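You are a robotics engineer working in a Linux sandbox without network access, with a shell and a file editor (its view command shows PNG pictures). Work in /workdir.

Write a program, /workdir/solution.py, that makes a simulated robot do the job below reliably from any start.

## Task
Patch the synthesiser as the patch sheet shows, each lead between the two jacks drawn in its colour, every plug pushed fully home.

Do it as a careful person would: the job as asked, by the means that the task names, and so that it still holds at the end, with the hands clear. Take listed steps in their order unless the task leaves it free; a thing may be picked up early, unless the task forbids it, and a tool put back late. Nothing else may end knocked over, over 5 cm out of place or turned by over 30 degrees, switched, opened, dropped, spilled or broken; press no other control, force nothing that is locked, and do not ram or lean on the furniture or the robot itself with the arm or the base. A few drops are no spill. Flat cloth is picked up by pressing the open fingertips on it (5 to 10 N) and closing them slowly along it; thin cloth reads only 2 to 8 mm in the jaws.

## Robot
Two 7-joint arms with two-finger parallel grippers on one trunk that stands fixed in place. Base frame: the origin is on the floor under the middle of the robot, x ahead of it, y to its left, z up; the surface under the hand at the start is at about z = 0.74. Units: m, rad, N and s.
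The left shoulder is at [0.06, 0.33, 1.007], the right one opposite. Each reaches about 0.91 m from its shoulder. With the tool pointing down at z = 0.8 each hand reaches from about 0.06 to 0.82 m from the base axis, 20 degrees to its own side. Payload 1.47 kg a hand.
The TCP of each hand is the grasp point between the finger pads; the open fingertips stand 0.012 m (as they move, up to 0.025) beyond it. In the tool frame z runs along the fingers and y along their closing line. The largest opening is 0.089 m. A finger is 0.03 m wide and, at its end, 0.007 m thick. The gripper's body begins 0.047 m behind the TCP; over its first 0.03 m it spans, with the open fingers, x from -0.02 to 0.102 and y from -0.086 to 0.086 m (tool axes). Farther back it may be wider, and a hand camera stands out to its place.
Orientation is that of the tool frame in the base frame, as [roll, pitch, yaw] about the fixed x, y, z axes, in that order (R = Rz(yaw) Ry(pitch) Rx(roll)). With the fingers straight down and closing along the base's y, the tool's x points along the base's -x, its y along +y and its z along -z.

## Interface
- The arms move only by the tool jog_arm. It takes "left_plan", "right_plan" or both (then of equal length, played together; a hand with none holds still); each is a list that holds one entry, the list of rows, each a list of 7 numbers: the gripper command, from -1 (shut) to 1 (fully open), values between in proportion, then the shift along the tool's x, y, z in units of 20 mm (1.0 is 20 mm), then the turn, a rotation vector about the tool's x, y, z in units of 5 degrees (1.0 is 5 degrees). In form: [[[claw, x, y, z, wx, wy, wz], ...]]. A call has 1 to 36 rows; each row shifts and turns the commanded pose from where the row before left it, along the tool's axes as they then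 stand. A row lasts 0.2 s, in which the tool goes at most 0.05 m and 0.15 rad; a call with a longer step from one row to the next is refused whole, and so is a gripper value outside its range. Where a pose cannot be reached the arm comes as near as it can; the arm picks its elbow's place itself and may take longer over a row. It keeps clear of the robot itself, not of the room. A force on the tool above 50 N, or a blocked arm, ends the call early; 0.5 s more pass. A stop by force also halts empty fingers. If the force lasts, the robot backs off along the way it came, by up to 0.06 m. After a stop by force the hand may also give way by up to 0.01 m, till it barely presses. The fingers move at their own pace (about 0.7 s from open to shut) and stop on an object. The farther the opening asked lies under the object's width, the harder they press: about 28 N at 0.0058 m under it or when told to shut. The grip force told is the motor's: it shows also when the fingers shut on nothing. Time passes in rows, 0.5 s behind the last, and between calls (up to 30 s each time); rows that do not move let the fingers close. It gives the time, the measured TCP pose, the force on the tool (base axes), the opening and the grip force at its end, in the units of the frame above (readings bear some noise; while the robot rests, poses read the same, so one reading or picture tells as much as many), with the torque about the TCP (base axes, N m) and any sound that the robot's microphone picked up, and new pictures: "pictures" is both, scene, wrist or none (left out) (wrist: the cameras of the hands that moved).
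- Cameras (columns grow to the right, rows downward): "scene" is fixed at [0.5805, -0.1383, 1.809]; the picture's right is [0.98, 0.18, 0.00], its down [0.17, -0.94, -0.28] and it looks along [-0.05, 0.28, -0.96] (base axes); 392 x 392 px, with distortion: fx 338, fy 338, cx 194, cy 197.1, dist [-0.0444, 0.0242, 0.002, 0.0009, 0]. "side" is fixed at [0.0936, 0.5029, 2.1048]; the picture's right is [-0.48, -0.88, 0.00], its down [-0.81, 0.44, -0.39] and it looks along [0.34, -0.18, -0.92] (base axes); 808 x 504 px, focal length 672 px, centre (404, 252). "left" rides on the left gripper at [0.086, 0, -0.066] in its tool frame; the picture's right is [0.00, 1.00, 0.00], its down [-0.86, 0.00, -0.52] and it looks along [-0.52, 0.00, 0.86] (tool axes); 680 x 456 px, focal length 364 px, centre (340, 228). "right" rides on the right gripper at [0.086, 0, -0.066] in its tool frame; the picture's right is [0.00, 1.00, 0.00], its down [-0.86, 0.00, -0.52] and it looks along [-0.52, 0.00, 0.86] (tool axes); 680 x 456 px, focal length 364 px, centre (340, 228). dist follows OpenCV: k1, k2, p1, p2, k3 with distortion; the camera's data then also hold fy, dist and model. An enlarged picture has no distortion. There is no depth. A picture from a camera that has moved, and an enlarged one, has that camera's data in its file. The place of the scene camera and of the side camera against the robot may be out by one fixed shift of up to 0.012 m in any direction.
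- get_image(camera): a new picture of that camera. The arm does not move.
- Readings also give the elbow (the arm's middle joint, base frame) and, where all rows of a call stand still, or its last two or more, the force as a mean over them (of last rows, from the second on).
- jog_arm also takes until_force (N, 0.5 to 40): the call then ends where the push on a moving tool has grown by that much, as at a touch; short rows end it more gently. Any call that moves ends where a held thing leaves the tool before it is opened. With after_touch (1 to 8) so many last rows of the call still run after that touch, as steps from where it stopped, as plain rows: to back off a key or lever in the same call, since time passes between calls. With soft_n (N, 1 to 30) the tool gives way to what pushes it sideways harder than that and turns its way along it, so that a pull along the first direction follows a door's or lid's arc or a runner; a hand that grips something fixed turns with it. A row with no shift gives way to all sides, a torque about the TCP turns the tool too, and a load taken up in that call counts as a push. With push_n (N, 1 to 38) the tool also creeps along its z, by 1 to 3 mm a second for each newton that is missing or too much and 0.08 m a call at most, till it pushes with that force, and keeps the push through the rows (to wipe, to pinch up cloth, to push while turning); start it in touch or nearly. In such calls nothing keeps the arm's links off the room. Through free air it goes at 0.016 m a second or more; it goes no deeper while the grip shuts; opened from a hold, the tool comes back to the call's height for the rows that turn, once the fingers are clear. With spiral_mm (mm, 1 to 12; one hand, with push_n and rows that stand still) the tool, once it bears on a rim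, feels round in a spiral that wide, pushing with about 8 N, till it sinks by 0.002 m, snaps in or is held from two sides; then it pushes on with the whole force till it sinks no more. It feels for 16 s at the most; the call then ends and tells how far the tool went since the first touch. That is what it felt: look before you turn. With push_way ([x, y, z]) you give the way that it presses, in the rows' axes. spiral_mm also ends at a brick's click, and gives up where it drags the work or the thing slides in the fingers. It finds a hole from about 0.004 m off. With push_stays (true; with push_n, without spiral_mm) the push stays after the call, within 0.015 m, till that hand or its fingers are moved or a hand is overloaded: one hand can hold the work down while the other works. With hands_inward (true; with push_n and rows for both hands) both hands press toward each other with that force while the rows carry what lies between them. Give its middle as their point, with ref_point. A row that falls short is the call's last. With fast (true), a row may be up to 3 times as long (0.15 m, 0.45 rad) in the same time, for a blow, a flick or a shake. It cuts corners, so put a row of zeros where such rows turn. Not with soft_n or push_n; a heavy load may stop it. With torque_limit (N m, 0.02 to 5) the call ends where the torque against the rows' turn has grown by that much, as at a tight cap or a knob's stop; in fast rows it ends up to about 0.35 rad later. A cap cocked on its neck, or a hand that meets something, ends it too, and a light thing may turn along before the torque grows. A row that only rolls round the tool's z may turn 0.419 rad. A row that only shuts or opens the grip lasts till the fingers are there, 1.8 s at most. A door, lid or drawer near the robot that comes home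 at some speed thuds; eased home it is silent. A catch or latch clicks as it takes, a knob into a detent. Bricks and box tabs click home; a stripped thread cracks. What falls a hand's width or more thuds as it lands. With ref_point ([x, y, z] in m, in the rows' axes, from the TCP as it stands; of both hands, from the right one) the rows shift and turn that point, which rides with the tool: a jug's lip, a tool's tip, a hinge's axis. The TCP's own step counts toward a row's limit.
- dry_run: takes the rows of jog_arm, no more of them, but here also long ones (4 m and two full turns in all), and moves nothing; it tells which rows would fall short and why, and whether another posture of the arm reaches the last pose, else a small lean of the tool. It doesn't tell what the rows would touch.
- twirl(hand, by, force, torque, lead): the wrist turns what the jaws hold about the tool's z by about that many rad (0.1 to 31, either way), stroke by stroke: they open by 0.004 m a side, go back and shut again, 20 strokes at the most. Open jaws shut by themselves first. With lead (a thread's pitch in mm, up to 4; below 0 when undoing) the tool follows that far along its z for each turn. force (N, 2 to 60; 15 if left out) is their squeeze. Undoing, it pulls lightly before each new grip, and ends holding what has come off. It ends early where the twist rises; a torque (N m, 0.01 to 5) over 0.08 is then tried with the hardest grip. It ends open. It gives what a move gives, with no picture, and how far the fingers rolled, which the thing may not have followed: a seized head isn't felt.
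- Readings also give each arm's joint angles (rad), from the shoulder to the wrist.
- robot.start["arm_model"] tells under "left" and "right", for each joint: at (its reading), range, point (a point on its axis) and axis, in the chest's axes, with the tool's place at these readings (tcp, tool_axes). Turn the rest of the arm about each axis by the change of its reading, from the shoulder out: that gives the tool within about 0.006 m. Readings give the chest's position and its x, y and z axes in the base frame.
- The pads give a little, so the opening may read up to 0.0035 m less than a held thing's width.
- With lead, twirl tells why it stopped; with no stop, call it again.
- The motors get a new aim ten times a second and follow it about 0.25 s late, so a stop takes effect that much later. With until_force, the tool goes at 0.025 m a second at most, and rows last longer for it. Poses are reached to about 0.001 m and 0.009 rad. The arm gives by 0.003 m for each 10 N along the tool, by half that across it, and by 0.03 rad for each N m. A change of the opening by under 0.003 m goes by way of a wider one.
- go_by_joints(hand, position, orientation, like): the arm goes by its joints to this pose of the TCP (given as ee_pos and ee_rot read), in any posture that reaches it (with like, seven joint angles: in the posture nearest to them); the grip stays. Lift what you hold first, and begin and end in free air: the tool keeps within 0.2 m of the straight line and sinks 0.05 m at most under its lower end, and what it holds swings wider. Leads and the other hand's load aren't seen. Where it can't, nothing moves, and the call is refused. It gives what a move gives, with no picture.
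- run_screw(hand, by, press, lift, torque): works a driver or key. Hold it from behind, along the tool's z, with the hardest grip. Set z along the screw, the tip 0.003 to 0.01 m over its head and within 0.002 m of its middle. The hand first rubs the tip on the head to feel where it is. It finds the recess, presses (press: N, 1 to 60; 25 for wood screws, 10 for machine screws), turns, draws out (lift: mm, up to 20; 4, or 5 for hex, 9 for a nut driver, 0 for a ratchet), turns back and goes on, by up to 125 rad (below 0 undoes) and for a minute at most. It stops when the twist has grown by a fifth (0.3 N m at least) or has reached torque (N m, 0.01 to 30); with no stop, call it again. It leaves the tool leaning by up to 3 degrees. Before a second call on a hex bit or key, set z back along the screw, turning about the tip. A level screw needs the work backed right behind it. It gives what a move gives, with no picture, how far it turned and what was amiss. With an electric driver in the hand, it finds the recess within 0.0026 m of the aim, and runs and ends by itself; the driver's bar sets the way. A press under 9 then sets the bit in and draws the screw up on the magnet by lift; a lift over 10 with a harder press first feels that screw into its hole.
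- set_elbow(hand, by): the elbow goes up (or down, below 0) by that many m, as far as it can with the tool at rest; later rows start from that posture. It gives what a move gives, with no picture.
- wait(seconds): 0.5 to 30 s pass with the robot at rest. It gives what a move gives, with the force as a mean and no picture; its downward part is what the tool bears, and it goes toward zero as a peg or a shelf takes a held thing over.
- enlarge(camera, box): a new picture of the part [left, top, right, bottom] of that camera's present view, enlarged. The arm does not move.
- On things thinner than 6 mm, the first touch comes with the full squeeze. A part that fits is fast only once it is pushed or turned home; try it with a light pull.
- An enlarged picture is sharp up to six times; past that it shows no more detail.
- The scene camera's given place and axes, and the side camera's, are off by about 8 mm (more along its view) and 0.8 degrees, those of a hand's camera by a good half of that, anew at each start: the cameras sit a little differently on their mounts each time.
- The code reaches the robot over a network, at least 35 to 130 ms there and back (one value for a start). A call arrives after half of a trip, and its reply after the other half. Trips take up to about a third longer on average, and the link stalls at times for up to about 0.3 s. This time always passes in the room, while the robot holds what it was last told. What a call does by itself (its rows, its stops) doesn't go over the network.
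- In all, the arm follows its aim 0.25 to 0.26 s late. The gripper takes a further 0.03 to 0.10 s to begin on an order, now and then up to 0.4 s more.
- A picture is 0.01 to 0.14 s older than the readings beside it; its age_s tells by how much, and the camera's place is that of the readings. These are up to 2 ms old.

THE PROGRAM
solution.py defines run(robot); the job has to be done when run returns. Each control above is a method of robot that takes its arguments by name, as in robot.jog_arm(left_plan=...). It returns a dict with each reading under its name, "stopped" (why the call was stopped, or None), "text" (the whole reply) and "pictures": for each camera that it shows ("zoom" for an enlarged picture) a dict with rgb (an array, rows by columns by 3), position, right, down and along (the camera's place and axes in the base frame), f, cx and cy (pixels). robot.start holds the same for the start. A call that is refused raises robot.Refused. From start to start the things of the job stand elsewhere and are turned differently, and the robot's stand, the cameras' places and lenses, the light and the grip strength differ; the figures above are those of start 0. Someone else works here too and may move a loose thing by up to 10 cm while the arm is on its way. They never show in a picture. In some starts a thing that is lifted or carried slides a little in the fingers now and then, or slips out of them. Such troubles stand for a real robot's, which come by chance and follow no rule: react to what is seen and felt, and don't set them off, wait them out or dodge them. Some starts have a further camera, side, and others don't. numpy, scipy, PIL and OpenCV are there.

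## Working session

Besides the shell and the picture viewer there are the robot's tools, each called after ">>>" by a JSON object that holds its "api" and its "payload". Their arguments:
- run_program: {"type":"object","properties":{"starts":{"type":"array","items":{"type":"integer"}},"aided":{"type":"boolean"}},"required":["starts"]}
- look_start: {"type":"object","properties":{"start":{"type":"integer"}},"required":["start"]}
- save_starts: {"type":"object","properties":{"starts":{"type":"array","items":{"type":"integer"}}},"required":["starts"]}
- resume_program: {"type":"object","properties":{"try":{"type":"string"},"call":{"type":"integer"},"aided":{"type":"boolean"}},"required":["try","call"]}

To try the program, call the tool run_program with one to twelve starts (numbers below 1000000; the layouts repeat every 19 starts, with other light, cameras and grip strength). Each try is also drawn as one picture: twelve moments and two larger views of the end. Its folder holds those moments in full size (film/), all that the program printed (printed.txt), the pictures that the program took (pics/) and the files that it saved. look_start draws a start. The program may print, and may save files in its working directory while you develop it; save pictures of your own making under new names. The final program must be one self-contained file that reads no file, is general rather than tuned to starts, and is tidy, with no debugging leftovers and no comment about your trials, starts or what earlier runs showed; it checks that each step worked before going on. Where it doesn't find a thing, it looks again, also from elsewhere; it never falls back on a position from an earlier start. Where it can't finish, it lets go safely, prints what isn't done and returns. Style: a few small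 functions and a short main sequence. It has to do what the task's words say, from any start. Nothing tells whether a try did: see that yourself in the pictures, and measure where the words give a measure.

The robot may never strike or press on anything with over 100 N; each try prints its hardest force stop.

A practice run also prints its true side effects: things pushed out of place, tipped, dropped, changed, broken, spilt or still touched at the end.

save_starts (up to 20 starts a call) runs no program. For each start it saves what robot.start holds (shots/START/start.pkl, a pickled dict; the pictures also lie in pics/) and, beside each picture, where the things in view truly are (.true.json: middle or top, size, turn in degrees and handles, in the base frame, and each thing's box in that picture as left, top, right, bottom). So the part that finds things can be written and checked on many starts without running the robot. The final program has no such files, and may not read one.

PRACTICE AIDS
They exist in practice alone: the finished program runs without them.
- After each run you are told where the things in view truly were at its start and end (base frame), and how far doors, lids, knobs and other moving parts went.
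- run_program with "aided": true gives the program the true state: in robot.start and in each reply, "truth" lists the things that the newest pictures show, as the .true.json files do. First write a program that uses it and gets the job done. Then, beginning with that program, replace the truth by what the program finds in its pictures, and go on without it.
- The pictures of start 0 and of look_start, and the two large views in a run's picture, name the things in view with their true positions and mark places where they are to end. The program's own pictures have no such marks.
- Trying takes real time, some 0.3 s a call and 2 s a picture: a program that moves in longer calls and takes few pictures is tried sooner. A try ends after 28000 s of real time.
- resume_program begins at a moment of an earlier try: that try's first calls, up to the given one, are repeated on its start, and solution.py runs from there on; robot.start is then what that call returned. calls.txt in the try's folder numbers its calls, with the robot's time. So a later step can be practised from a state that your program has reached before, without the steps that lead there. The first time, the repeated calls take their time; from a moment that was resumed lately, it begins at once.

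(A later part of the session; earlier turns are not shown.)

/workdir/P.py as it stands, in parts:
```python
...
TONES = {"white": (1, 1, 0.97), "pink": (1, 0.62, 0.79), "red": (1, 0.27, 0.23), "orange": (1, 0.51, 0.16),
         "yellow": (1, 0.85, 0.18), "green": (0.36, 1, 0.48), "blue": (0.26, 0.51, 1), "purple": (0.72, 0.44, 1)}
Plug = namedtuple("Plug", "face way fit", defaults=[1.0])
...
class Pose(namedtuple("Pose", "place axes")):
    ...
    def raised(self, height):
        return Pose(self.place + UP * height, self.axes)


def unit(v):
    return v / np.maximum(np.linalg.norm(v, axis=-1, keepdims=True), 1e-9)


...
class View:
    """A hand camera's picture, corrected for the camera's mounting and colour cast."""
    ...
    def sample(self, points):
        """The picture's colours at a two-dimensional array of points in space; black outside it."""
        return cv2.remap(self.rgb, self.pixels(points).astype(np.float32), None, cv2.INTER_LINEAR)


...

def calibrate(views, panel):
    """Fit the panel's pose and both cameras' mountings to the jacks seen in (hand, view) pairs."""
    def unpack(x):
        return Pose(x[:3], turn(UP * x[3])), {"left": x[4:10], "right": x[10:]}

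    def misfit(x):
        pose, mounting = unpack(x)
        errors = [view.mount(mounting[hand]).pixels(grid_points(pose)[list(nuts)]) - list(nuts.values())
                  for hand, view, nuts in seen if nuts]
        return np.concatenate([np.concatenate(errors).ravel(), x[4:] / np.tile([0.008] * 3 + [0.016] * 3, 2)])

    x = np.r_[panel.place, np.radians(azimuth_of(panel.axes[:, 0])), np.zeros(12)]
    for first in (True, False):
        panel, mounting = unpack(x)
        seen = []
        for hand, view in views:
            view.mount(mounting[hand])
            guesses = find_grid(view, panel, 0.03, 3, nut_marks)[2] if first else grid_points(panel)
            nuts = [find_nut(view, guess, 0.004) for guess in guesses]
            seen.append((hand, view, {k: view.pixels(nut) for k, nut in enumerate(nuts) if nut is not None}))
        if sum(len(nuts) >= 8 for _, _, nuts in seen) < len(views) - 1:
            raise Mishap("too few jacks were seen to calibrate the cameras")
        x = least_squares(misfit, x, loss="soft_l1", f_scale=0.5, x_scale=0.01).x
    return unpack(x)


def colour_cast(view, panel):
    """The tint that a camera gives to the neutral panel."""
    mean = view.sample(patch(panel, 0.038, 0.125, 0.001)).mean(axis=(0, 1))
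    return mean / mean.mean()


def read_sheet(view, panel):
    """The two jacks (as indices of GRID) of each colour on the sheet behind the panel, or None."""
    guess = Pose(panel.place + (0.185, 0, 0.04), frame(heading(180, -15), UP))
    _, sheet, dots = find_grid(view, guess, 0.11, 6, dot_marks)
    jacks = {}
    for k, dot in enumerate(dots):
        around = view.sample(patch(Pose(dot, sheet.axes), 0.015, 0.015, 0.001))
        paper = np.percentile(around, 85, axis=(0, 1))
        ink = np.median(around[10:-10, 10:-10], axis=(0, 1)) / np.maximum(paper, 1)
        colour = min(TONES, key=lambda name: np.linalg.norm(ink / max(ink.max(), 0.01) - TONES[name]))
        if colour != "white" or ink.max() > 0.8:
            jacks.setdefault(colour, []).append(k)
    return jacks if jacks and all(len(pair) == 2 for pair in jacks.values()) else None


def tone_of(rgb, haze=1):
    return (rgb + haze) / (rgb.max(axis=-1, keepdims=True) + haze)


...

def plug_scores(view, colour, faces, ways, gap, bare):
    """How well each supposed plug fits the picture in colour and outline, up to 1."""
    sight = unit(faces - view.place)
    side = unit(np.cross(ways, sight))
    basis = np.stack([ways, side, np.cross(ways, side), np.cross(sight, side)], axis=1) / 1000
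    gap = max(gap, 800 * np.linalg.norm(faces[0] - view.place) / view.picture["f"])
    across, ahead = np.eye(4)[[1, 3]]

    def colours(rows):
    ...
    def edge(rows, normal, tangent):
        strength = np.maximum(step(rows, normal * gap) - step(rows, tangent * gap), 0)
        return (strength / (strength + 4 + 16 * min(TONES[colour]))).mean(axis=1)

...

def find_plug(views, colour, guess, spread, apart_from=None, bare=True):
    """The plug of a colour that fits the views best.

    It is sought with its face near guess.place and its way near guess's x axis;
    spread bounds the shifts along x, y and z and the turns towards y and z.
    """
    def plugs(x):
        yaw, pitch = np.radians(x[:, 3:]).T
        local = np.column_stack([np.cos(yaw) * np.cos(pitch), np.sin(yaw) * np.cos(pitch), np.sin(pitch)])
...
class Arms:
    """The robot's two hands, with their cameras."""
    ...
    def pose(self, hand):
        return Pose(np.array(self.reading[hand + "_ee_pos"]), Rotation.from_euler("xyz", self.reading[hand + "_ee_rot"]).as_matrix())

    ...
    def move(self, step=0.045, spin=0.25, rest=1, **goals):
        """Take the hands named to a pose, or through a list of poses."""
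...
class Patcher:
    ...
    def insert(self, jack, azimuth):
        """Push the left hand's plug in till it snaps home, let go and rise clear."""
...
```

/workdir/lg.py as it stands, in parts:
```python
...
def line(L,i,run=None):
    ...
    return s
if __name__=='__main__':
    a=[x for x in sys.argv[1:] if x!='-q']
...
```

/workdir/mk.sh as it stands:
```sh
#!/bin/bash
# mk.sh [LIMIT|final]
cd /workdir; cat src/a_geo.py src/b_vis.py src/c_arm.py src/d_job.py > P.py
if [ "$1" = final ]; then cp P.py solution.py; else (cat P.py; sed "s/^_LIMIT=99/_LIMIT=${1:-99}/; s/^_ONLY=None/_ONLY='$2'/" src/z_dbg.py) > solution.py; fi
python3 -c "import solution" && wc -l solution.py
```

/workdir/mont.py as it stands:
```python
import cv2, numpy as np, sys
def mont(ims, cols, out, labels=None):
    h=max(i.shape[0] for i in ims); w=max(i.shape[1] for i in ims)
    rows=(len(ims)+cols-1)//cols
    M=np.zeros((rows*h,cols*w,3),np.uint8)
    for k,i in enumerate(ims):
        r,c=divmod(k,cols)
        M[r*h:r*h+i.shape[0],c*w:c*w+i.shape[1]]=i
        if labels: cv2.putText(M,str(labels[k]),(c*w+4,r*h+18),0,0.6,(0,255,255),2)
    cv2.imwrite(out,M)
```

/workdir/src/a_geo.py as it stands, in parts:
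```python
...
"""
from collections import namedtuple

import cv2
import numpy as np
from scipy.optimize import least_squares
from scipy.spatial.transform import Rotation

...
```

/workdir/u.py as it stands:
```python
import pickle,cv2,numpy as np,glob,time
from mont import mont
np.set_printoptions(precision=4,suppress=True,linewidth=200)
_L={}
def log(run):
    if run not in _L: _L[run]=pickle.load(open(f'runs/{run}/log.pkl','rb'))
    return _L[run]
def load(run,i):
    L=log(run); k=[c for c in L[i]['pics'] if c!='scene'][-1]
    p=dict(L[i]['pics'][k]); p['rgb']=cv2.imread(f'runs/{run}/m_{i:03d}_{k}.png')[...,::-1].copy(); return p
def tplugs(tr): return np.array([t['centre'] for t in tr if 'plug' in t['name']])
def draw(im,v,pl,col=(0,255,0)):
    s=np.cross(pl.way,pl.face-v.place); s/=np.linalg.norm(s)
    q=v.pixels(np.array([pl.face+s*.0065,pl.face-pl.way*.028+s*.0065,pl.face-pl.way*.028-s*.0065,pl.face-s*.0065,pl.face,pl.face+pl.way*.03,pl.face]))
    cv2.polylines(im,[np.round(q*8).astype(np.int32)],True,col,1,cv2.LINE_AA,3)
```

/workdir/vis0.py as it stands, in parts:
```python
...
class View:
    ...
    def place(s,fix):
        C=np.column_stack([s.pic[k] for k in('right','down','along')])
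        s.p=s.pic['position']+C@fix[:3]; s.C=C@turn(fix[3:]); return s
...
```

>>> {"api": "resume_program", "payload": {"try": "011_start7", "call": 101, "aided": true}}

```text
start 7: the program ran to its end; ended at 185 s after 1 calls; force stops 0; side effects: patch red a is still touched; picture: runs/014_start7/film.png
truly, at the start (base frame, m): synthesiser cable middle [0.718, -0.1, 0.751]; synthesiser cable plug middle [0.617, -0.083, 0.754], turned -90.0 degrees; synthesiser cable plug middle [0.617, -0.117, 0.754], turned -90.0 degrees; synthesiser cable middle [0.644, 0.553, 0.751]; synthesiser cable plug middle [0.626, 0.452, 0.754], turned -1.0 degrees; synthesiser cable plug middle [0.66, 0.452, 0.754], turned -1.0 degrees; synthesiser cable middle [0.718, -0.238, 0.751]; synthesiser cable plug middle [0.617, -0.221, 0.754], turned -90.0 degrees; synthesiser cable plug middle [0.617, -0.255, 0.754], turned -90.0 degrees; synthesiser cable middle [0.506, 0.554, 0.751]; synthesiser cable plug middle [0.488, 0.454, 0.754], turned -1.0 degrees; synthesiser cable plug middle [0.522, 0.454, 0.754], turned -1.0 degrees; synthesiser cable middle [0.713, 0.552, 0.751]; synthesiser cable plug middle [0.695, 0.451, 0.754], turned -1.0 degrees; synthesiser cable plug middle [0.729, 0.451, 0.754], turned -1.0 degrees; synthesiser cable middle [0.718, -0.169, 0.751]
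truly, at the end (base frame, m): synthesiser cable middle [0.509, 0.268, 0.854]; synthesiser cable plug middle [0.567, 0.26, 0.795], turned 112.0 degrees; synthesiser cable plug middle [0.529, 0.31, 0.795], turned 110.0 degrees; synthesiser cable middle [0.644, 0.553, 0.751]; synthesiser cable plug middle [0.626, 0.452, 0.754], turned -1.0 degrees; synthesiser cable plug middle [0.66, 0.452, 0.754], turned -1.0 degrees; synthesiser cable middle [0.503, 0.22, 0.933]; synthesiser cable plug middle [0.449, 0.12, 0.922], turned 27.0 degrees; synthesiser cable plug middle [0.529, 0.26, 0.795], turned 119.0 degrees; synthesiser cable middle [0.506, 0.554, 0.751]; synthesiser cable plug middle [0.488, 0.454, 0.754], turned -1.0 degrees; synthesiser cable plug middle [0.522, 0.454, 0.754], turned -1.0 degrees; synthesiser cable middle [0.713, 0.552, 0.751]; synthesiser cable plug middle [0.695, 0.451, 0.754], turned -1.0 degrees; synthesiser cable plug middle [0.729, 0.451, 0.754], turned -1.0 degrees; synthesiser cable middle [0.718, -0.169, 0.751]
[[0.567, 0.26, 0.795], [0.529, 0.31, 0.795], [0.529, 0.26, 0.795]] [-1.0, -0.1, 0.5]
```

>>> {"api": "resume_program", "payload": {"try": "011_start7", "call": 108, "aided": true}}

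```text
start 7: the program ran to its end; ended at 196 s after 1 calls; force stops 0; side effects: patch red a is still touched; picture: runs/015_start7/film.png
truly, at the start (base frame, m): synthesiser cable middle [0.718, -0.1, 0.751]; synthesiser cable plug middle [0.617, -0.083, 0.754], turned -90.0 degrees; synthesiser cable plug middle [0.617, -0.117, 0.754], turned -90.0 degrees; synthesiser cable middle [0.644, 0.553, 0.751]; synthesiser cable plug middle [0.626, 0.452, 0.754], turned -1.0 degrees; synthesiser cable plug middle [0.66, 0.452, 0.754], turned -1.0 degrees; synthesiser cable middle [0.718, -0.238, 0.751]; synthesiser cable plug middle [0.617, -0.221, 0.754], turned -90.0 degrees; synthesiser cable plug middle [0.617, -0.255, 0.754], turned -90.0 degrees; synthesiser cable middle [0.506, 0.554, 0.751]; synthesiser cable plug middle [0.488, 0.454, 0.754], turned -1.0 degrees; synthesiser cable plug middle [0.522, 0.454, 0.754], turned -1.0 degrees; synthesiser cable middle [0.713, 0.552, 0.751]; synthesiser cable plug middle [0.695, 0.451, 0.754], turned -1.0 degrees; synthesiser cable plug middle [0.729, 0.451, 0.754], turned -1.0 degrees; synthesiser cable middle [0.718, -0.169, 0.751]
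truly, at the end (base frame, m): synthesiser cable middle [0.509, 0.268, 0.854]; synthesiser cable plug middle [0.567, 0.26, 0.795], turned 112.0 degrees; synthesiser cable plug middle [0.529, 0.31, 0.795], turned 110.0 degrees; synthesiser cable middle [0.644, 0.553, 0.751]; synthesiser cable plug middle [0.626, 0.452, 0.754], turned -1.0 degrees; synthesiser cable plug middle [0.66, 0.452, 0.754], turned -1.0 degrees; synthesiser cable middle [0.528, 0.255, 0.94]; synthesiser cable plug middle [0.568, 0.209, 0.936], turned 106.0 degrees; synthesiser cable plug middle [0.529, 0.26, 0.795], turned 119.0 degrees; synthesiser cable middle [0.506, 0.554, 0.751]; synthesiser cable plug middle [0.488, 0.454, 0.754], turned -1.0 degrees; synthesiser cable plug middle [0.522, 0.454, 0.754], turned -1.0 degrees; synthesiser cable middle [0.713, 0.552, 0.751]; synthesiser cable plug middle [0.695, 0.451, 0.754], turned -1.0 degrees; synthesiser cable plug middle [0.729, 0.451, 0.754], turned -1.0 degrees; synthesiser cable middle [0.718, -0.169, 0.751]
[[0.567, 0.26, 0.795], [0.529, 0.31, 0.795], [0.529, 0.26, 0.795]] [-1.2, -0.1, 0.0]
```

```bash
cd /workdir && (cat P.py; cat <<'E'

def run(robot):
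    a=Arms(robot); a.opening={'left':0,'right':0}
    p=a.pose('left')
    def jack():
        o=robot.get_image(camera='left')
        T=np.array([t['centre'] for t in o['truth'] if 'plug' in t['name']]); 
        return T[np.linalg.norm(T-p.place,axis=1).argmin()].round(3).tolist()
    for d in (.002,.004,.006,.009,.012,.003):
        a.move(left=Pose(p.place+(-d,0,0),p.axes),step=.002,rest=3)
        print(d,a.reading['left_force'],a.reading['left_moment'],jack() if d>.005 else '')
    j=np.array(jack()); q=Pose(np.array([j[0],j[1],p.place[2]]),p.axes)
    a.move(left=q,step=.002,rest=3)
    for h in (.002,.004,.006,.008,.011,.014,.02):
        a.move(left=q.raised(h),step=.002,rest=3)
        print(h,a.reading['left_force'],round(a.pose('left').place[2]-p.place[2],4),a.reading.get('heard'))
E
) > solution.py
```

```text
(no output)
```

>>> {"api": "resume_program", "payload": {"try": "011_start7", "call": 98, "aided": true}}

```text
start 7: the program ran to its end; ended at 194 s after 18 calls; force stops 0; side effects: patch red b is still touched; patch red a is still touched; patch white is still touched; patch red is still touched; picture: runs/016_start7/film.png
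truly, at the start (base frame, m): synthesiser cable middle [0.718, -0.1, 0.751]; synthesiser cable plug middle [0.617, -0.083, 0.754], turned -90.0 degrees; synthesiser cable plug middle [0.617, -0.117, 0.754], turned -90.0 degrees; synthesiser cable middle [0.644, 0.553, 0.751]; synthesiser cable plug middle [0.626, 0.452, 0.754], turned -1.0 degrees; synthesiser cable plug middle [0.66, 0.452, 0.754], turned -1.0 degrees; synthesiser cable middle [0.718, -0.238, 0.751]; synthesiser cable plug middle [0.617, -0.221, 0.754], turned -90.0 degrees; synthesiser cable plug middle [0.617, -0.255, 0.754], turned -90.0 degrees; synthesiser cable middle [0.506, 0.554, 0.751]; synthesiser cable plug middle [0.488, 0.454, 0.754], turned -1.0 degrees; synthesiser cable plug middle [0.522, 0.454, 0.754], turned -1.0 degrees; synthesiser cable middle [0.713, 0.552, 0.751]; synthesiser cable plug middle [0.695, 0.451, 0.754], turned -1.0 degrees; synthesiser cable plug middle [0.729, 0.451, 0.754], turned -1.0 degrees; synthesiser cable middle [0.718, -0.169, 0.751]
truly, at the end (base frame, m): synthesiser cable middle [0.5, 0.27, 0.849]; synthesiser cable plug middle [0.556, 0.262, 0.795], turned 114.0 degrees; synthesiser cable plug middle [0.516, 0.31, 0.795], turned 113.0 degrees; synthesiser cable middle [0.644, 0.553, 0.751]; synthesiser cable plug middle [0.626, 0.452, 0.754], turned -1.0 degrees; synthesiser cable plug middle [0.66, 0.452, 0.754], turned -1.0 degrees; synthesiser cable middle [0.505, 0.206, 0.946]; synthesiser cable plug middle [0.449, 0.12, 0.923], turned 27.0 degrees; synthesiser cable plug middle [0.519, 0.26, 0.816], turned 121.0 degrees; synthesiser cable middle [0.506, 0.554, 0.751]; synthesiser cable plug middle [0.488, 0.454, 0.754], turned -1.0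 degrees; synthesiser cable plug middle [0.522, 0.454, 0.754], turned -1.0 degrees; synthesiser cable middle [0.713, 0.552, 0.751]; synthesiser cable plug middle [0.695, 0.451, 0.754], turned -1.0 degrees; synthesiser cable plug middle [0.729, 0.451, 0.754], turned -1.0 degrees; synthesiser cable middle [0.718, -0.169, 0.751]
0.002 [2.2, 1.7, -1.2] [-0.01, -0.15, 0.02] 
0.004 [8.4, -0.8, -3.2] [-0.04, -0.39, -0.02] 
0.006 [12.5, -2.2, -7.7] [-0.02, -0.18, 0.02] [0.525, 0.26, 0.796]
0.009 [13.3, 0.6, -3.4] [0.08, -0.52, 0.0] [0.522, 0.26, 0.796]
0.012 [11.9, 0.7, -0.6] [0.07, -0.48, 0.04] [0.517, 0.26, 0.796]
0.003 [-3.9, 0.3, 11.8] [0.08, 0.06, 0.0] 
0.002 [-3.1, 1.3, 8.4] 0.0003 None
0.004 [-2.1, 0.4, 0.5] 0.0003 None
0.006 [-2.7, 2.5, -7.7] 0.0023 None
0.008 [-3.2, -0.9, -10.5] 0.0086 None
0.011 [-5.1, -0.3, -3.9] 0.0133 None
0.014 [-5.0, 1.8, -4.2] 0.0144 None
0.02 [-6.1, 0.4, -1.8] 0.0212 pop
```

```bash
cd /workdir
cat > col.py <<'E'
import P,sys,re
from u import *
from P import View,Plug,unit
def calib(run):
    L=log(run); m=[r for r in L if r['name']=='calibrate'][-1]['out'][1]
    cs=[r for r in L if r['name']=='colour_cast']; cast={}
    for r in cs: cast[[c for c in L[r['args'][0][1]]['pics']][-1]]=r['out']
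    return m,cast
def view(run,i,cast=True):
    m,c=calib(run); h=[k for k in log(run)[i]['pics']][-1]
    return View(load(run,i),m[h],c[h] if cast else np.ones(3))
if __name__=='__main__':
    D=[]
    for d in sorted(glob.glob('runs/01[01]_*')):
        run=d[5:]; L=log(run); m,cast=calib(run)
        print(run,{h:c.round(2).tolist() for h,c in cast.items()})
        for i,r in enumerate(L):
            if r['name']=='find_plug':
                face,way,fit=r['out']; col=r['args'][1]
                if fit<(.6 if 'lying' in r['who'] else .25): continue
                k=r['args'][0][-1][1]; v=view(run,k,False); h=[c for c in L[k]['pics']][-1]
                s=unit(np.cross(way,face-v.place)); n=np.cross(way,s)
                pts=np.array([[face-way*a/1000+s*o/1000+n*.005 for a in (4,14,24) for o in (-3,0,3)]])
                for c in v.sample(pts)[0]: D.append((col,run,i,c,cast[h]))
    pickle.dump(D,open('cols.pkl','wb'))
    import matplotlib; matplotlib.use('Agg'); import matplotlib.pyplot as plt
    fig,ax=plt.subplots(2,4,figsize=(14,7))
    for a,col in zip(ax.ravel(),P.TONES):
        X=np.array([d[3]/d[4] for d in D if d[0]==col]); o=np.argsort(P.TONES[col])
        a.plot(X[:,o[1]],X[:,o[2]],'r.',ms=2); a.plot(X[:,o[1]],X[:,o[0]],'b.',ms=2); a.set_title(col); a.set_xlim(0,270); a.set_ylim(0,270); a.grid()
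    plt.tight_layout(); plt.savefig('v/a.png',dpi=90)
E
python3 col.py 2>&1 | tail -14
```

```text
010_start5 {'left': [1.0499999523162842, 1.0099999904632568, 0.9399999976158142], 'right': [1.0700000524520874, 1.0099999904632568, 0.9200000166893005]}
011_start10 {'left': [0.9900000095367432, 1.0, 1.0099999904632568], 'right': [0.9900000095367432, 1.0, 1.0099999904632568]}
011_start12 {'left': [1.0399999618530273, 1.0, 0.9599999785423279], 'right': [1.090000033378601, 0.9900000095367432, 0.9200000166893005]}
011_start13 {'left': [1.0399999618530273, 0.9900000095367432, 0.9599999785423279], 'right': [1.0499999523162842, 0.9900000095367432, 0.9599999785423279]}
011_start2 {'left': [0.9900000095367432, 0.9900000095367432, 1.0099999904632568], 'right': [1.0099999904632568, 1.0, 0.9900000095367432]}
011_start4 {'left': [0.9900000095367432, 1.0, 1.0099999904632568], 'right': [1.0299999713897705, 0.9900000095367432, 0.9900000095367432]}
011_start6 {'left': [1.0099999904632568, 1.0, 0.9900000095367432], 'right': [1.0099999904632568, 1.0, 1.0]}
011_start7 {'left': [1.059999942779541, 1.0, 0.9300000071525574], 'right': [1.0199999809265137, 0.9900000095367432, 0.9800000190734863]}
011_start9 {'left': [1.0299999713897705, 1.0, 0.9599999785423279], 'right': [1.0099999904632568, 1.0099999904632568, 0.9800000190734863]}
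Traceback (most recent call last):
  File "/workdir/col.py", line 26, in <module>
    import matplotlib; matplotlib.use('Agg'); import matplotlib.pyplot as plt
    ^^^^^^^^^^^^^^^^^
ModuleNotFoundError: No module named 'matplotlib'
```

```bash
cd /workdir && cat > plot.py <<'E'
import cv2,numpy as np
def scatter(sets,lim,size=330,title=''):
    im=np.full((size,size,3),255,np.uint8); x0,x1,y0,y1=lim
    for k in range(1,5): cv2.line(im,(k*size//5,0),(k*size//5,size),(225,)*3); cv2.line(im,(0,k*size//5),(size,k*size//5),(225,)*3)
    for x,y,c in sets:
        for a,b in zip(x,y): cv2.circle(im,(int((a-x0)/(x1-x0)*size),int(size-(b-y0)/(y1-y0)*size)),1,c,-1)
    cv2.rectangle(im,(0,0),(size-1,size-1),(0,0,0)); cv2.putText(im,title,(200,320),0,.55,(0,0,0)); return im
E
python3 - <<'E'
import P,pickle
from u import *
from plot import *
D=pickle.load(open('cols.pkl','rb')); ims=[]
for col in P.TONES:
    X=np.array([d[3]/d[4] for d in D if d[0]==col]); o=np.argsort(P.TONES[col])
    ims.append(scatter([(X[:,o[1]],X[:,o[2]],(0,0,255)),(X[:,o[1]],X[:,o[0]],(255,0,0))],(0,275,0,275),title=col))
cv2.imwrite('v/a.png',np.vstack([np.hstack(ims[:4]),np.hstack(ims[4:])]))
E
```

```text
(no output)
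```

View /workdir/v/a.png

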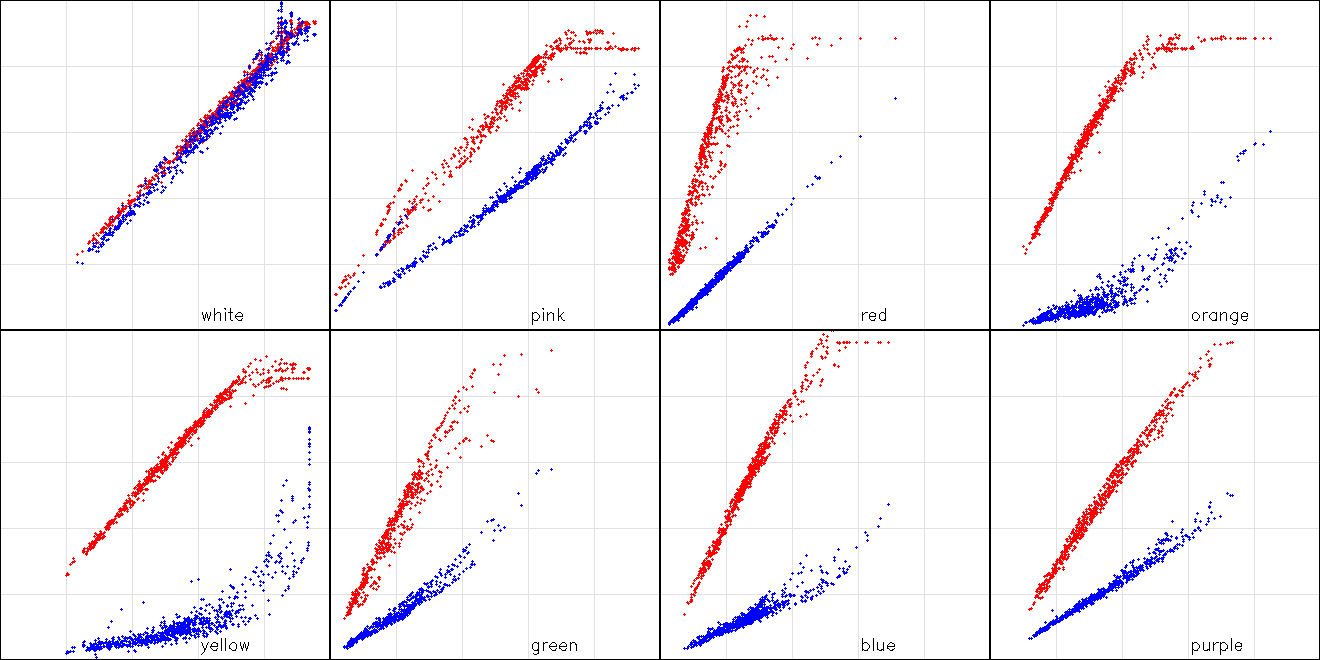

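```bash
cd /workdir && cp -r src src_v2 && python3 - <<'E'
s=open('src/a_geo.py').read()
a=s.index('TONES = '); b=s.index('Plug = ')
s=s[:a]+'''TONES = {"white": (1, 1, 0.95), "pink": (1, 0.6, 0.78), "red": (1, 0.2, 0.16), "orange": (1, 0.5, 0.11),
         "yellow": (1, 0.84, 0.13), "green": (0.32, 1, 0.45), "blue": (0.22, 0.49, 1), "purple": (0.71, 0.42, 1)}

'''+s[b:]
s=s.replace("from collections import namedtuple\n","from collections import namedtuple\nfrom functools import lru_cache\n").replace("from scipy.spatial.transform","from scipy.spatial import cKDTree\nfrom scipy.spatial.transform")
open('src/a_geo.py','w').write(s)
s=open('src/b_vis.py').read()
a=s.index('def tone_of'); b=s.index('def plug_scores')
s=s[:a]+'''@lru_cache(maxsize=None)
def colour_table(colour):
    """How surely each colour, in steps of four, is that of such a lead: shaded, glossy or overexposed."""
    light, gloss = np.mgrid[15:400:3, 0:1:11j].reshape(2, -1, 1)
    shades = np.minimum(light * TONES[colour] + gloss * light ** 2 / 800, 234)
    cells = np.moveaxis(np.mgrid[2:236:4, 2:236:4, 2:236:4], 0, -1)
    distance, light = cKDTree(shades).query(cells, distance_upper_bound=30)[0], cells.max(axis=-1)
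    lit = (light - 25) / 55 if colour == "white" else light / 40
    return np.clip(2 - distance / (4 + 0.03 * light), 0, 1) * np.clip(lit, 0, 1)


def colour_match(rgb, colour):
    return colour_table(colour)[tuple(np.moveaxis(np.minimum(rgb, 234).astype(int) // 4, -1, 0))]


'''+s[b:]
open('src/b_vis.py','w').write(s)
E
./mk.sh 9; python3 - <<'E'
import P,pickle,time
from u import *
D=pickle.load(open('cols.pkl','rb'))
t=time.time(); P.colour_table('red'); print(time.time()-t)
for col in P.TONES:
    X=np.array([d[3]/d[4] for d in D if d[0]==col]); key=[(d[1],d[2]) for d in D if d[0]==col][::9]
    m=P.colour_match(X,col).reshape(-1,9).mean(1); o=np.argsort(m)[:3]
    riv={c:P.colour_match(X,c).reshape(-1,9).mean(1).max().round(2) for c in P.TONES if c!=col}
    print(col,np.percentile(m,[0,2,10,50]).round(2),[(key[k][0][4:],key[k][1]) for k in o],{c:float(v) for c,v in riv.items() if v>.15})
E
```

```text
856 solution.py
0.4649200439453125
white [0.52 0.84 0.96 1.  ] [('start11', 56), ('start7', 58), ('start6', 41)] {'pink': 1.0, 'red': 1.0, 'orange': 1.0, 'yellow': 1.0, 'green': 1.0, 'blue': 1.0, 'purple': 1.0}
pink [0.   0.   0.69 1.  ] [('start13', 462), ('start13', 414), ('start13', 450)] {'orange': 0.33, 'yellow': 0.2, 'purple': 0.97}
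red [0.67 0.71 0.84 1.  ] [('start6', 115), ('start0', 119), ('start9', 118)] {}
orange [0.7  0.76 0.96 1.  ] [('start13', 518), ('start13', 502), ('start7', 679)] {'yellow': 0.22}
yellow [0.79 0.82 0.98 1.  ] [('start12', 245), ('start7', 309), ('start13', 253)] {'orange': 1.0}
green [0.64 0.73 0.85 0.99] [('start9', 393), ('start6', 379), ('start7', 498)] {}
blue [0.99 0.99 1.   1.  ] [('start9', 333), ('start2', 304), ('start9', 308)] {}
purple [0.95 0.98 1.   1.  ] [('start10', 211), ('start4', 189), ('start9', 191)] {}
```

```bash
cd /workdir && python3 - <<'E'
s=open('src/b_vis.py').read()
s=s.replace("np.mgrid[15:400:3, 0:1:11j]","np.mgrid[15:330:3, 0:1:11j]")
s=s.replace('''    lit = (light - 25) / 55 if colour == "white" else light / 40
''','''    lit = (light - 25) / 55 if colour == "white" else np.ptp(cells, axis=-1) / (10 + 0.06 * light)
''')
open('src/b_vis.py','w').write(s)
E
./mk.sh 9; python3 - <<'E'
import P,pickle,time
from u import *
D=pickle.load(open('cols.pkl','rb'))
D=[d for d in D if not(d[1]=='011_start13' and 404<d[2]<464)]
for col in P.TONES:
    X=np.array([d[3]/d[4] for d in D if d[0]==col]); key=[(d[1],d[2]) for d in D if d[0]==col][::9]
    m=P.colour_match(X,col).reshape(-1,9).mean(1); o=np.argsort(m)[:3]
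    riv={c:P.colour_match(X,c).reshape(-1,9).mean(1).max() for c in P.TONES if c!=col}
    print(col,np.percentile(m,[0,2,10,50]).round(2),[(key[k][0][4:],key[k][1]) for k in o],{c:round(float(v),2) for c,v in riv.items() if v>.15})
E
cat > reg.py <<'E'
# reg.py 'glob' who-substr stride : re-run logged find_plug calls with present code
import sys,P
from col import *
from multiprocessing import Pool
def one(a):
    run,i=a; L=log(run); r=L[i]; A=r['args']
    vs=[view(run,k) for _,k in A[0]]
    ap=A[4] if len(A)>4 and A[4] is not None else None
    p=P.find_plug(vs,A[1],P.Pose(*A[2]),A[3],Plug(*ap) if ap else None,**r['kw'])
    tr=L[A[0][-1][1]].get('truth'); e=None
    if tr and A[1] in('white','red','purple','yellow','blue'):
        T=tplugs(tr)
        if len(T): e=np.linalg.norm(T-(p.face-.005*p.way),axis=1).min()*1000
    return run,i,r['who'].split('.')[-1],A[1],r['out'][2],p.fit,np.linalg.norm(p.face-r['out'][0])*1000,e,p
if __name__=='__main__':
    jobs=[(d[5:],i) for d in sorted(glob.glob('runs/'+sys.argv[1])) for i,r in enumerate(log(d[5:])) if r['name']=='find_plug' and sys.argv[2] in r['who'].split('.')[-1]][::int(sys.argv[3])]
    R=Pool(2).map(one,jobs); pickle.dump(R,open('reg.pkl','wb'))
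    for who in sorted({x[2] for x in R}):
        X=[x for x in R if x[2]==who]; new=np.array([x[5] for x in X]); es=[x[7] for x in X if x[7] is not None and x[5]>.45]
        print(who,len(X),'fit pct',np.percentile(new,[0,2,10,50]).round(2),'err',np.percentile(es,[50,90,100]).round(1) if es else '')
        print('  ',[(x[0][9:],x[1],x[3],round(x[4],2),round(x[5],2),round(x[6])) for x in sorted(X,key=lambda x:x[5])[:5]].__repr__().replace('np.float64','').replace(' ',''))
E
time OMP_NUM_THREADS=1 python3 reg.py '011_start1[23]' '' 1
```

```text
856 solution.py
white [0.52 0.84 0.96 1.  ] [('start11', 56), ('start7', 58), ('start6', 41)] {'pink': 0.37, 'green': 0.43, 'blue': 0.38, 'purple': 0.37}
pink [0.62 0.66 0.81 1.  ] [('start12', 432), ('start9', 436), ('start10', 465)] {'purple': 0.97}
red [0.67 0.71 0.84 1.  ] [('start6', 115), ('start0', 119), ('start9', 118)] {}
orange [0.7  0.76 0.96 1.  ] [('start13', 518), ('start13', 502), ('start7', 679)] {'yellow': 0.22}
yellow [0.74 0.78 0.98 1.  ] [('start13', 269), ('start13', 261), ('start12', 245)] {'orange': 0.92}
green [0.64 0.74 0.85 0.99] [('start9', 393), ('start7', 498), ('start6', 379)] {}
blue [0.99 0.99 1.   1.  ] [('start9', 333), ('start2', 304), ('start10', 346)] {}
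purple [0.95 0.98 1.   1.  ] [('start10', 211), ('start4', 189), ('start9', 191)] {}
catch 38 fit pct [0.77 0.77 0.78 0.85] err [ 6.  10.5 18.4]
   [('12',443,'pink',(0.38),(0.77),6),('12',61,'white',(0.77),(0.77),1),('12',447,'pink',(0.44),(0.77),7),('13',506,'orange',(0.32),(0.77),25),('12',439,'pink',(0.38),(0.78),9)]
fetch 20 fit pct [0.05 0.05 0.05 0.68] err [2.  4.  5.5]
   [('13',414,'pink',(0.3),(0.05),37),('13',450,'pink',(0.29),(0.05),22),('13',462,'pink',(0.3),(0.05),21),('13',438,'pink',(0.27),(0.05),34),('13',426,'pink',(0.27),(0.05),28)]
lying_plug 80 fit pct [0.01 0.03 0.08 0.68] err [ 5.1 12.5 33.9]
   [('12',91,'red',(0.0),(0.01),355),('13',345,'green',(0.0),(0.02),120),('12',352,'green',(0.0),(0.03),345),('13',91,'red',(0.0),(0.03),53),('13',459,'pink',(0.57),(0.04),301)]
pass_to_right 8 fit pct [0.56 0.56 0.58 0.64] err [2.6 3.3 3.7]
   [('12',169,'purple',(0.49),(0.56),1),('13',170,'purple',(0.54),(0.59),1),('12',303,'blue',(0.54),(0.61),2),('13',296,'blue',(0.6),(0.63),1),('12',236,'yellow',(0.64),(0.64),2)]
take 28 fit pct [0.42 0.54 0.67 0.77] err [1.4 2.2 2.4]
   [('12',432,'pink',(0.67),(0.42),0),('12',203,'purple',(0.64),(0.65),0),('12',465,'pink',(0.66),(0.66),0),('12',51,'white',(0.63),(0.67),1),('13',204,'purple',(0.68),(0.68),0)]
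real	2m5.511s
user	4m1.202s
sys	0m3.529s
```

```bash
cd /workdir && python3 - <<'E'
import P,pickle
from u import *
D=pickle.load(open('cols.pkl','rb'))
for k in (('011_start12',432),('011_start13',253),('011_start12',439),('011_start6',115),('011_start9',393),('011_start13',502)):
    X=np.array([d[3]/d[4] for d in D if (d[1],d[2])==k]); col=[d[0] for d in D if (d[1],d[2])==k][0]
    print(k,col,[(tuple(int(v) for v in x),round(float(m),1)) for x,m in zip(X[3:],P.colour_match(X[3:],col))])
E
```

```text
('011_start12', 432) pink [((208, 155, 193), 0.3), ((189, 114, 148), 1.0), ((110, 55, 71), 0.1), ((208, 155, 193), 0.3), ((181, 107, 139), 1.0), ((79, 40, 49), 0.6)]
('011_start13', 253) yellow [((241, 237, 71), 1.0), ((242, 257, 136), 1.0), ((242, 258, 189), 0.7), ((210, 192, 75), 0.6), ((243, 257, 119), 1.0), ((243, 258, 172), 1.0)]
('011_start12', 439) pink [((234, 165, 213), 1.0), ((234, 187, 240), 1.0), ((234, 193, 244), 1.0), ((234, 165, 212), 1.0), ((234, 191, 244), 1.0), ((234, 201, 254), 1.0)]
('011_start6', 115) red [((50, 12, 8), 1.0), ((55, 14, 11), 1.0), ((69, 38, 38), 0.0), ((85, 20, 14), 1.0), ((64, 16, 12), 1.0), ((67, 33, 32), 0.0)]
('011_start9', 393) green [((37, 137, 62), 1.0), ((116, 182, 134), 0.0), ((55, 142, 77), 1.0), ((35, 137, 62), 0.8), ((105, 177, 125), 0.0), ((54, 143, 76), 1.0)]
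('011_start13', 502) orange [((242, 151, 57), 1.0), ((242, 189, 112), 0.7), ((243, 206, 141), 0.0), ((242, 149, 58), 1.0), ((243, 189, 110), 1.0), ((243, 211, 146), 0.0)]
```

```bash
cd /workdir && python3 - <<'E'
s=open('src/a_geo.py').read()
a=s.index('TONES = '); b=s.index('Plug = ')
s=s[:a]+'''TONES = {"white": (1, 1, 0.95), "pink": (1, 0.59, 0.78), "red": (0.85, 0.17, 0.14), "orange": (0.95, 0.48, 0.1),
         "yellow": (0.97, 0.82, 0.13), "green": (0.21, 0.66, 0.3), "blue": (0.19, 0.42, 0.85), "purple": (0.53, 0.31, 0.75)}

'''+s[b:]
open('src/a_geo.py','w').write(s)
s=open('src/b_vis.py').read()
s=s.replace("np.mgrid[15:330:3, 0:1:11j]","np.mgrid[15:320:3, 0:1:11j]").replace("light ** 2 / 800","light ** 2 / 900").replace("(4 + 0.03 * light)","(5 + 0.04 * light)")
s=s.replace("""        colour = min(TONES, key=lambda name: np.linalg.norm(ink / max(ink.max(), 0.01) - TONES[name]))""","""        colour = max(TONES, key=lambda name: unit(ink) @ unit(np.array(TONES[name])))""")
s=s.replace("(strength + 4 + 16 * min(TONES[colour]))","(strength + 4 + 16 * min(TONES[colour]) / max(TONES[colour]))")
open('src/b_vis.py','w').write(s)
E
./mk.sh 9; python3 - <<'E'
import P,pickle,time
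from col import *
D=pickle.load(open('cols.pkl','rb'))
D=[d for d in D if not(d[1]=='011_start13' and 404<d[2]<464)]
for col in P.TONES:
    X=np.array([d[3]/d[4] for d in D if d[0]==col]); key=[(d[1],d[2]) for d in D if d[0]==col][::9]
    m=P.colour_match(X,col).reshape(-1,9).mean(1); o=np.argsort(m)[:3]
    riv={c:P.colour_match(X,c).reshape(-1,9).mean(1).max() for c in P.TONES if c!=col}
    print(col,np.percentile(m,[0,2,10,50]).round(2),[(key[k][0][4:],key[k][1]) for k in o],{c:round(float(v),2) for c,v in riv.items() if v>.15})
for d in sorted(glob.glob('runs/01[01]_*')):
    run=d[5:]; r=[r for r in log(run) if r['name']=='read_sheet'][-1]
    print(P.read_sheet(view(run,r['args'][0][1]),P.Pose(*r['args'][1]))==r['out'],end=' ')
E
time OMP_NUM_THREADS=1 python3 reg.py '011_start[6912]*' 'lying' 1 >/dev/null; python3 - <<'E'
import pickle,numpy as np,P
R=pickle.load(open('reg.pkl','rb'))
right={'pink','white','green','red'}
for col in P.TONES:
    X=[x for x in R if x[3]==col]
    ok=[x[5] for x in X if (x[8].face[1]<0.05)==(col in right)]; bad=[x for x in X if (x[8].face[1]<0.05)!=(col in right)]
    print(col,'true',np.percentile(ok,[0,10,50]).round(2),'false',sorted([(round(float(x[5]),2),x[0][9:],x[1]) for x in bad])[-2:])
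E
```

```text
856 solution.py
white [0.84 0.96 0.99 1.  ] [('start11', 56), ('start5', 39), ('start9', 51)] {'pink': 0.41, 'purple': 0.24}
pink [0.77 0.84 0.95 1.  ] [('start9', 436), ('start12', 432), ('start7', 576)] {'purple': 1.0}
red [0.67 0.89 0.96 1.  ] [('start6', 115), ('start13', 118), ('start0', 119)] {}
orange [0.79 0.84 0.98 1.  ] [('start13', 518), ('start13', 502), ('start7', 679)] {'yellow': 0.22}
yellow [0.69 0.75 1.   1.  ] [('start13', 269), ('start13', 261), ('start13', 257)] {'orange': 0.92}
green [0.7  0.92 0.99 1.  ] [('start9', 393), ('start7', 498), ('start6', 379)] {}
blue [1. 1. 1. 1.] [('start5', 321), ('start5', 327), ('start5', 331)] {}
purple [1. 1. 1. 1.] [('start0', 160), ('start0', 169), ('start0', 178)] {}
True True True True True True True True True True True True white true [0.72 0.73 0.75] false [(0.4, '6', 29), (0.41, '10', 29)]
pink true [0.65 0.65 0.77] false [(0.18, '13', 446), (0.18, '13', 447)]
red true [0.64 0.65 0.75] false [(0.18, '9', 91), (0.19, '6', 105)]
orange true [0.68 0.73 0.81] false [(0.37, '6', 493), (0.46, '9', 488)]
yellow true [0.81 0.84 0.86] false [(0.38, '6', 233), (0.44, '9', 222)]
green true [0.61 0.63 0.73] false [(0.07, '10', 395), (0.08, '6', 369)]
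blue true [0.71 0.73 0.75] false [(0.05, '9', 300), (0.07, '10', 329)]
purple true [0.47 0.5  0.6 ] false [(0.1, '9', 155), (0.69, '13', 152)]
real	2m40.399s
user	5m3.424s
sys	0m7.238s
```

```bash
cd /workdir && python3 - <<'E'
s=open('src/b_vis.py').read()
a=s.index("    light, gloss = np.mgrid"); b=s.index("    lit = (light")
s=s[:a]+'''    light, gloss = np.mgrid[15:320:3, 0:1:11j].reshape(2, -1, 1)
    gloss = gloss * light ** 2 / 900
    shades = np.hstack([np.minimum(light * TONES[colour] + gloss, 234), 0.25 * gloss])
    cells = np.moveaxis(np.mgrid[2:236:4, 2:236:4, 2:236:4], 0, -1)
    distance = cKDTree(shades).query(np.insert(cells, 3, 0, axis=-1), distance_upper_bound=30)[0]
    light = cells.max(axis=-1)
'''+s[b:]
open('src/b_vis.py','w').write(s)
E
./mk.sh 9; cat > colchk.py <<'E'
import P,pickle,time
from col import *
D=pickle.load(open('cols.pkl','rb'))
D=[d for d in D if not(d[1]=='011_start13' and 404<d[2]<464)]
for col in P.TONES:
    X=np.array([d[3]/d[4] for d in D if d[0]==col]); key=[(d[1],d[2]) for d in D if d[0]==col][::9]
    m=P.colour_match(X,col).reshape(-1,9).mean(1); o=np.argsort(m)[:3]
    riv={c:P.colour_match(X,c).reshape(-1,9).mean(1).max() for c in P.TONES if c!=col}
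    print(col,np.percentile(m,[0,2,10,50]).round(2),[(key[k][0][4:],key[k][1]) for k in o],{c:round(float(v),2) for c,v in riv.items() if v>.15})
E
python3 colchk.py; python3 - <<'E'
import pickle,numpy as np,P
R=pickle.load(open('reg.pkl','rb'))
print([(x[0][9:],x[1],round(float(x[4]),2),round(float(x[5]),2)) for x in R if x[3]=='purple' and x[8].face[1]>.05])
E
```

```text
858 solution.py
white [0.79 0.96 0.99 1.  ] [('start11', 56), ('start5', 39), ('start11', 76)] {'pink': 0.38}
pink [0.77 0.81 0.95 1.  ] [('start9', 436), ('start12', 432), ('start7', 576)] {'purple': 0.4}
red [0.67 0.78 0.9  1.  ] [('start6', 115), ('start13', 118), ('start0', 119)] {}
orange [0.62 0.64 0.86 1.  ] [('start13', 518), ('start13', 502), ('start13', 510)] {}
yellow [0.46 0.48 0.85 1.  ] [('start13', 265), ('start13', 257), ('start13', 269)] {'orange': 0.46}
green [0.67 0.79 0.98 1.  ] [('start9', 393), ('start7', 495), ('start7', 498)] {}
blue [0.97 1.   1.   1.  ] [('start13', 312), ('start5', 321), ('start5', 331)] {}
purple [1. 1. 1. 1.] [('start10', 211), ('start10', 220), ('start0', 160)] {}
[('10', 193, 0.58, 0.58), ('10', 198, 0.59, 0.59), ('10', 199, 0.59, 0.6), ('12', 151, 0.62, 0.63), ('12', 156, 0.57, 0.57), ('12', 157, 0.56, 0.56), ('13', 151, 0.61, 0.62), ('13', 157, 0.62, 0.63), ('13', 158, 0.61, 0.62), ('2', 151, 0.55, 0.55), ('2', 156, 0.53, 0.61), ('2', 157, 0.6, 0.61), ('6', 165, 0.61, 0.61), ('6', 170, 0.61, 0.62), ('6', 171, 0.56, 0.56), ('9', 154, 0.48, 0.48), ('9', 159, 0.49, 0.5), ('9', 160, 0.47, 0.47)]
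```

```bash
cd /workdir && python3 - <<'E'
import pickle,P
from col import *
R=pickle.load(open('reg.pkl','rb')); ims=[]
for key in (('011_start9',159),('011_start9',488),('011_start9',222),('011_start10',29)):
    x=[x for x in R if x[:2]==key][0]; k=log(key[0])[key[1]]['args'][0][0][1]; v=view(key[0],k)
    im=load(key[0],k)['rgb'][...,::-1].copy(); draw(im,v,x[8]); ims.append(im)
mont(ims,2,'v/a.png',['purple true','orange false','yellow false','white false'])
E
```

```text
(no output)
```

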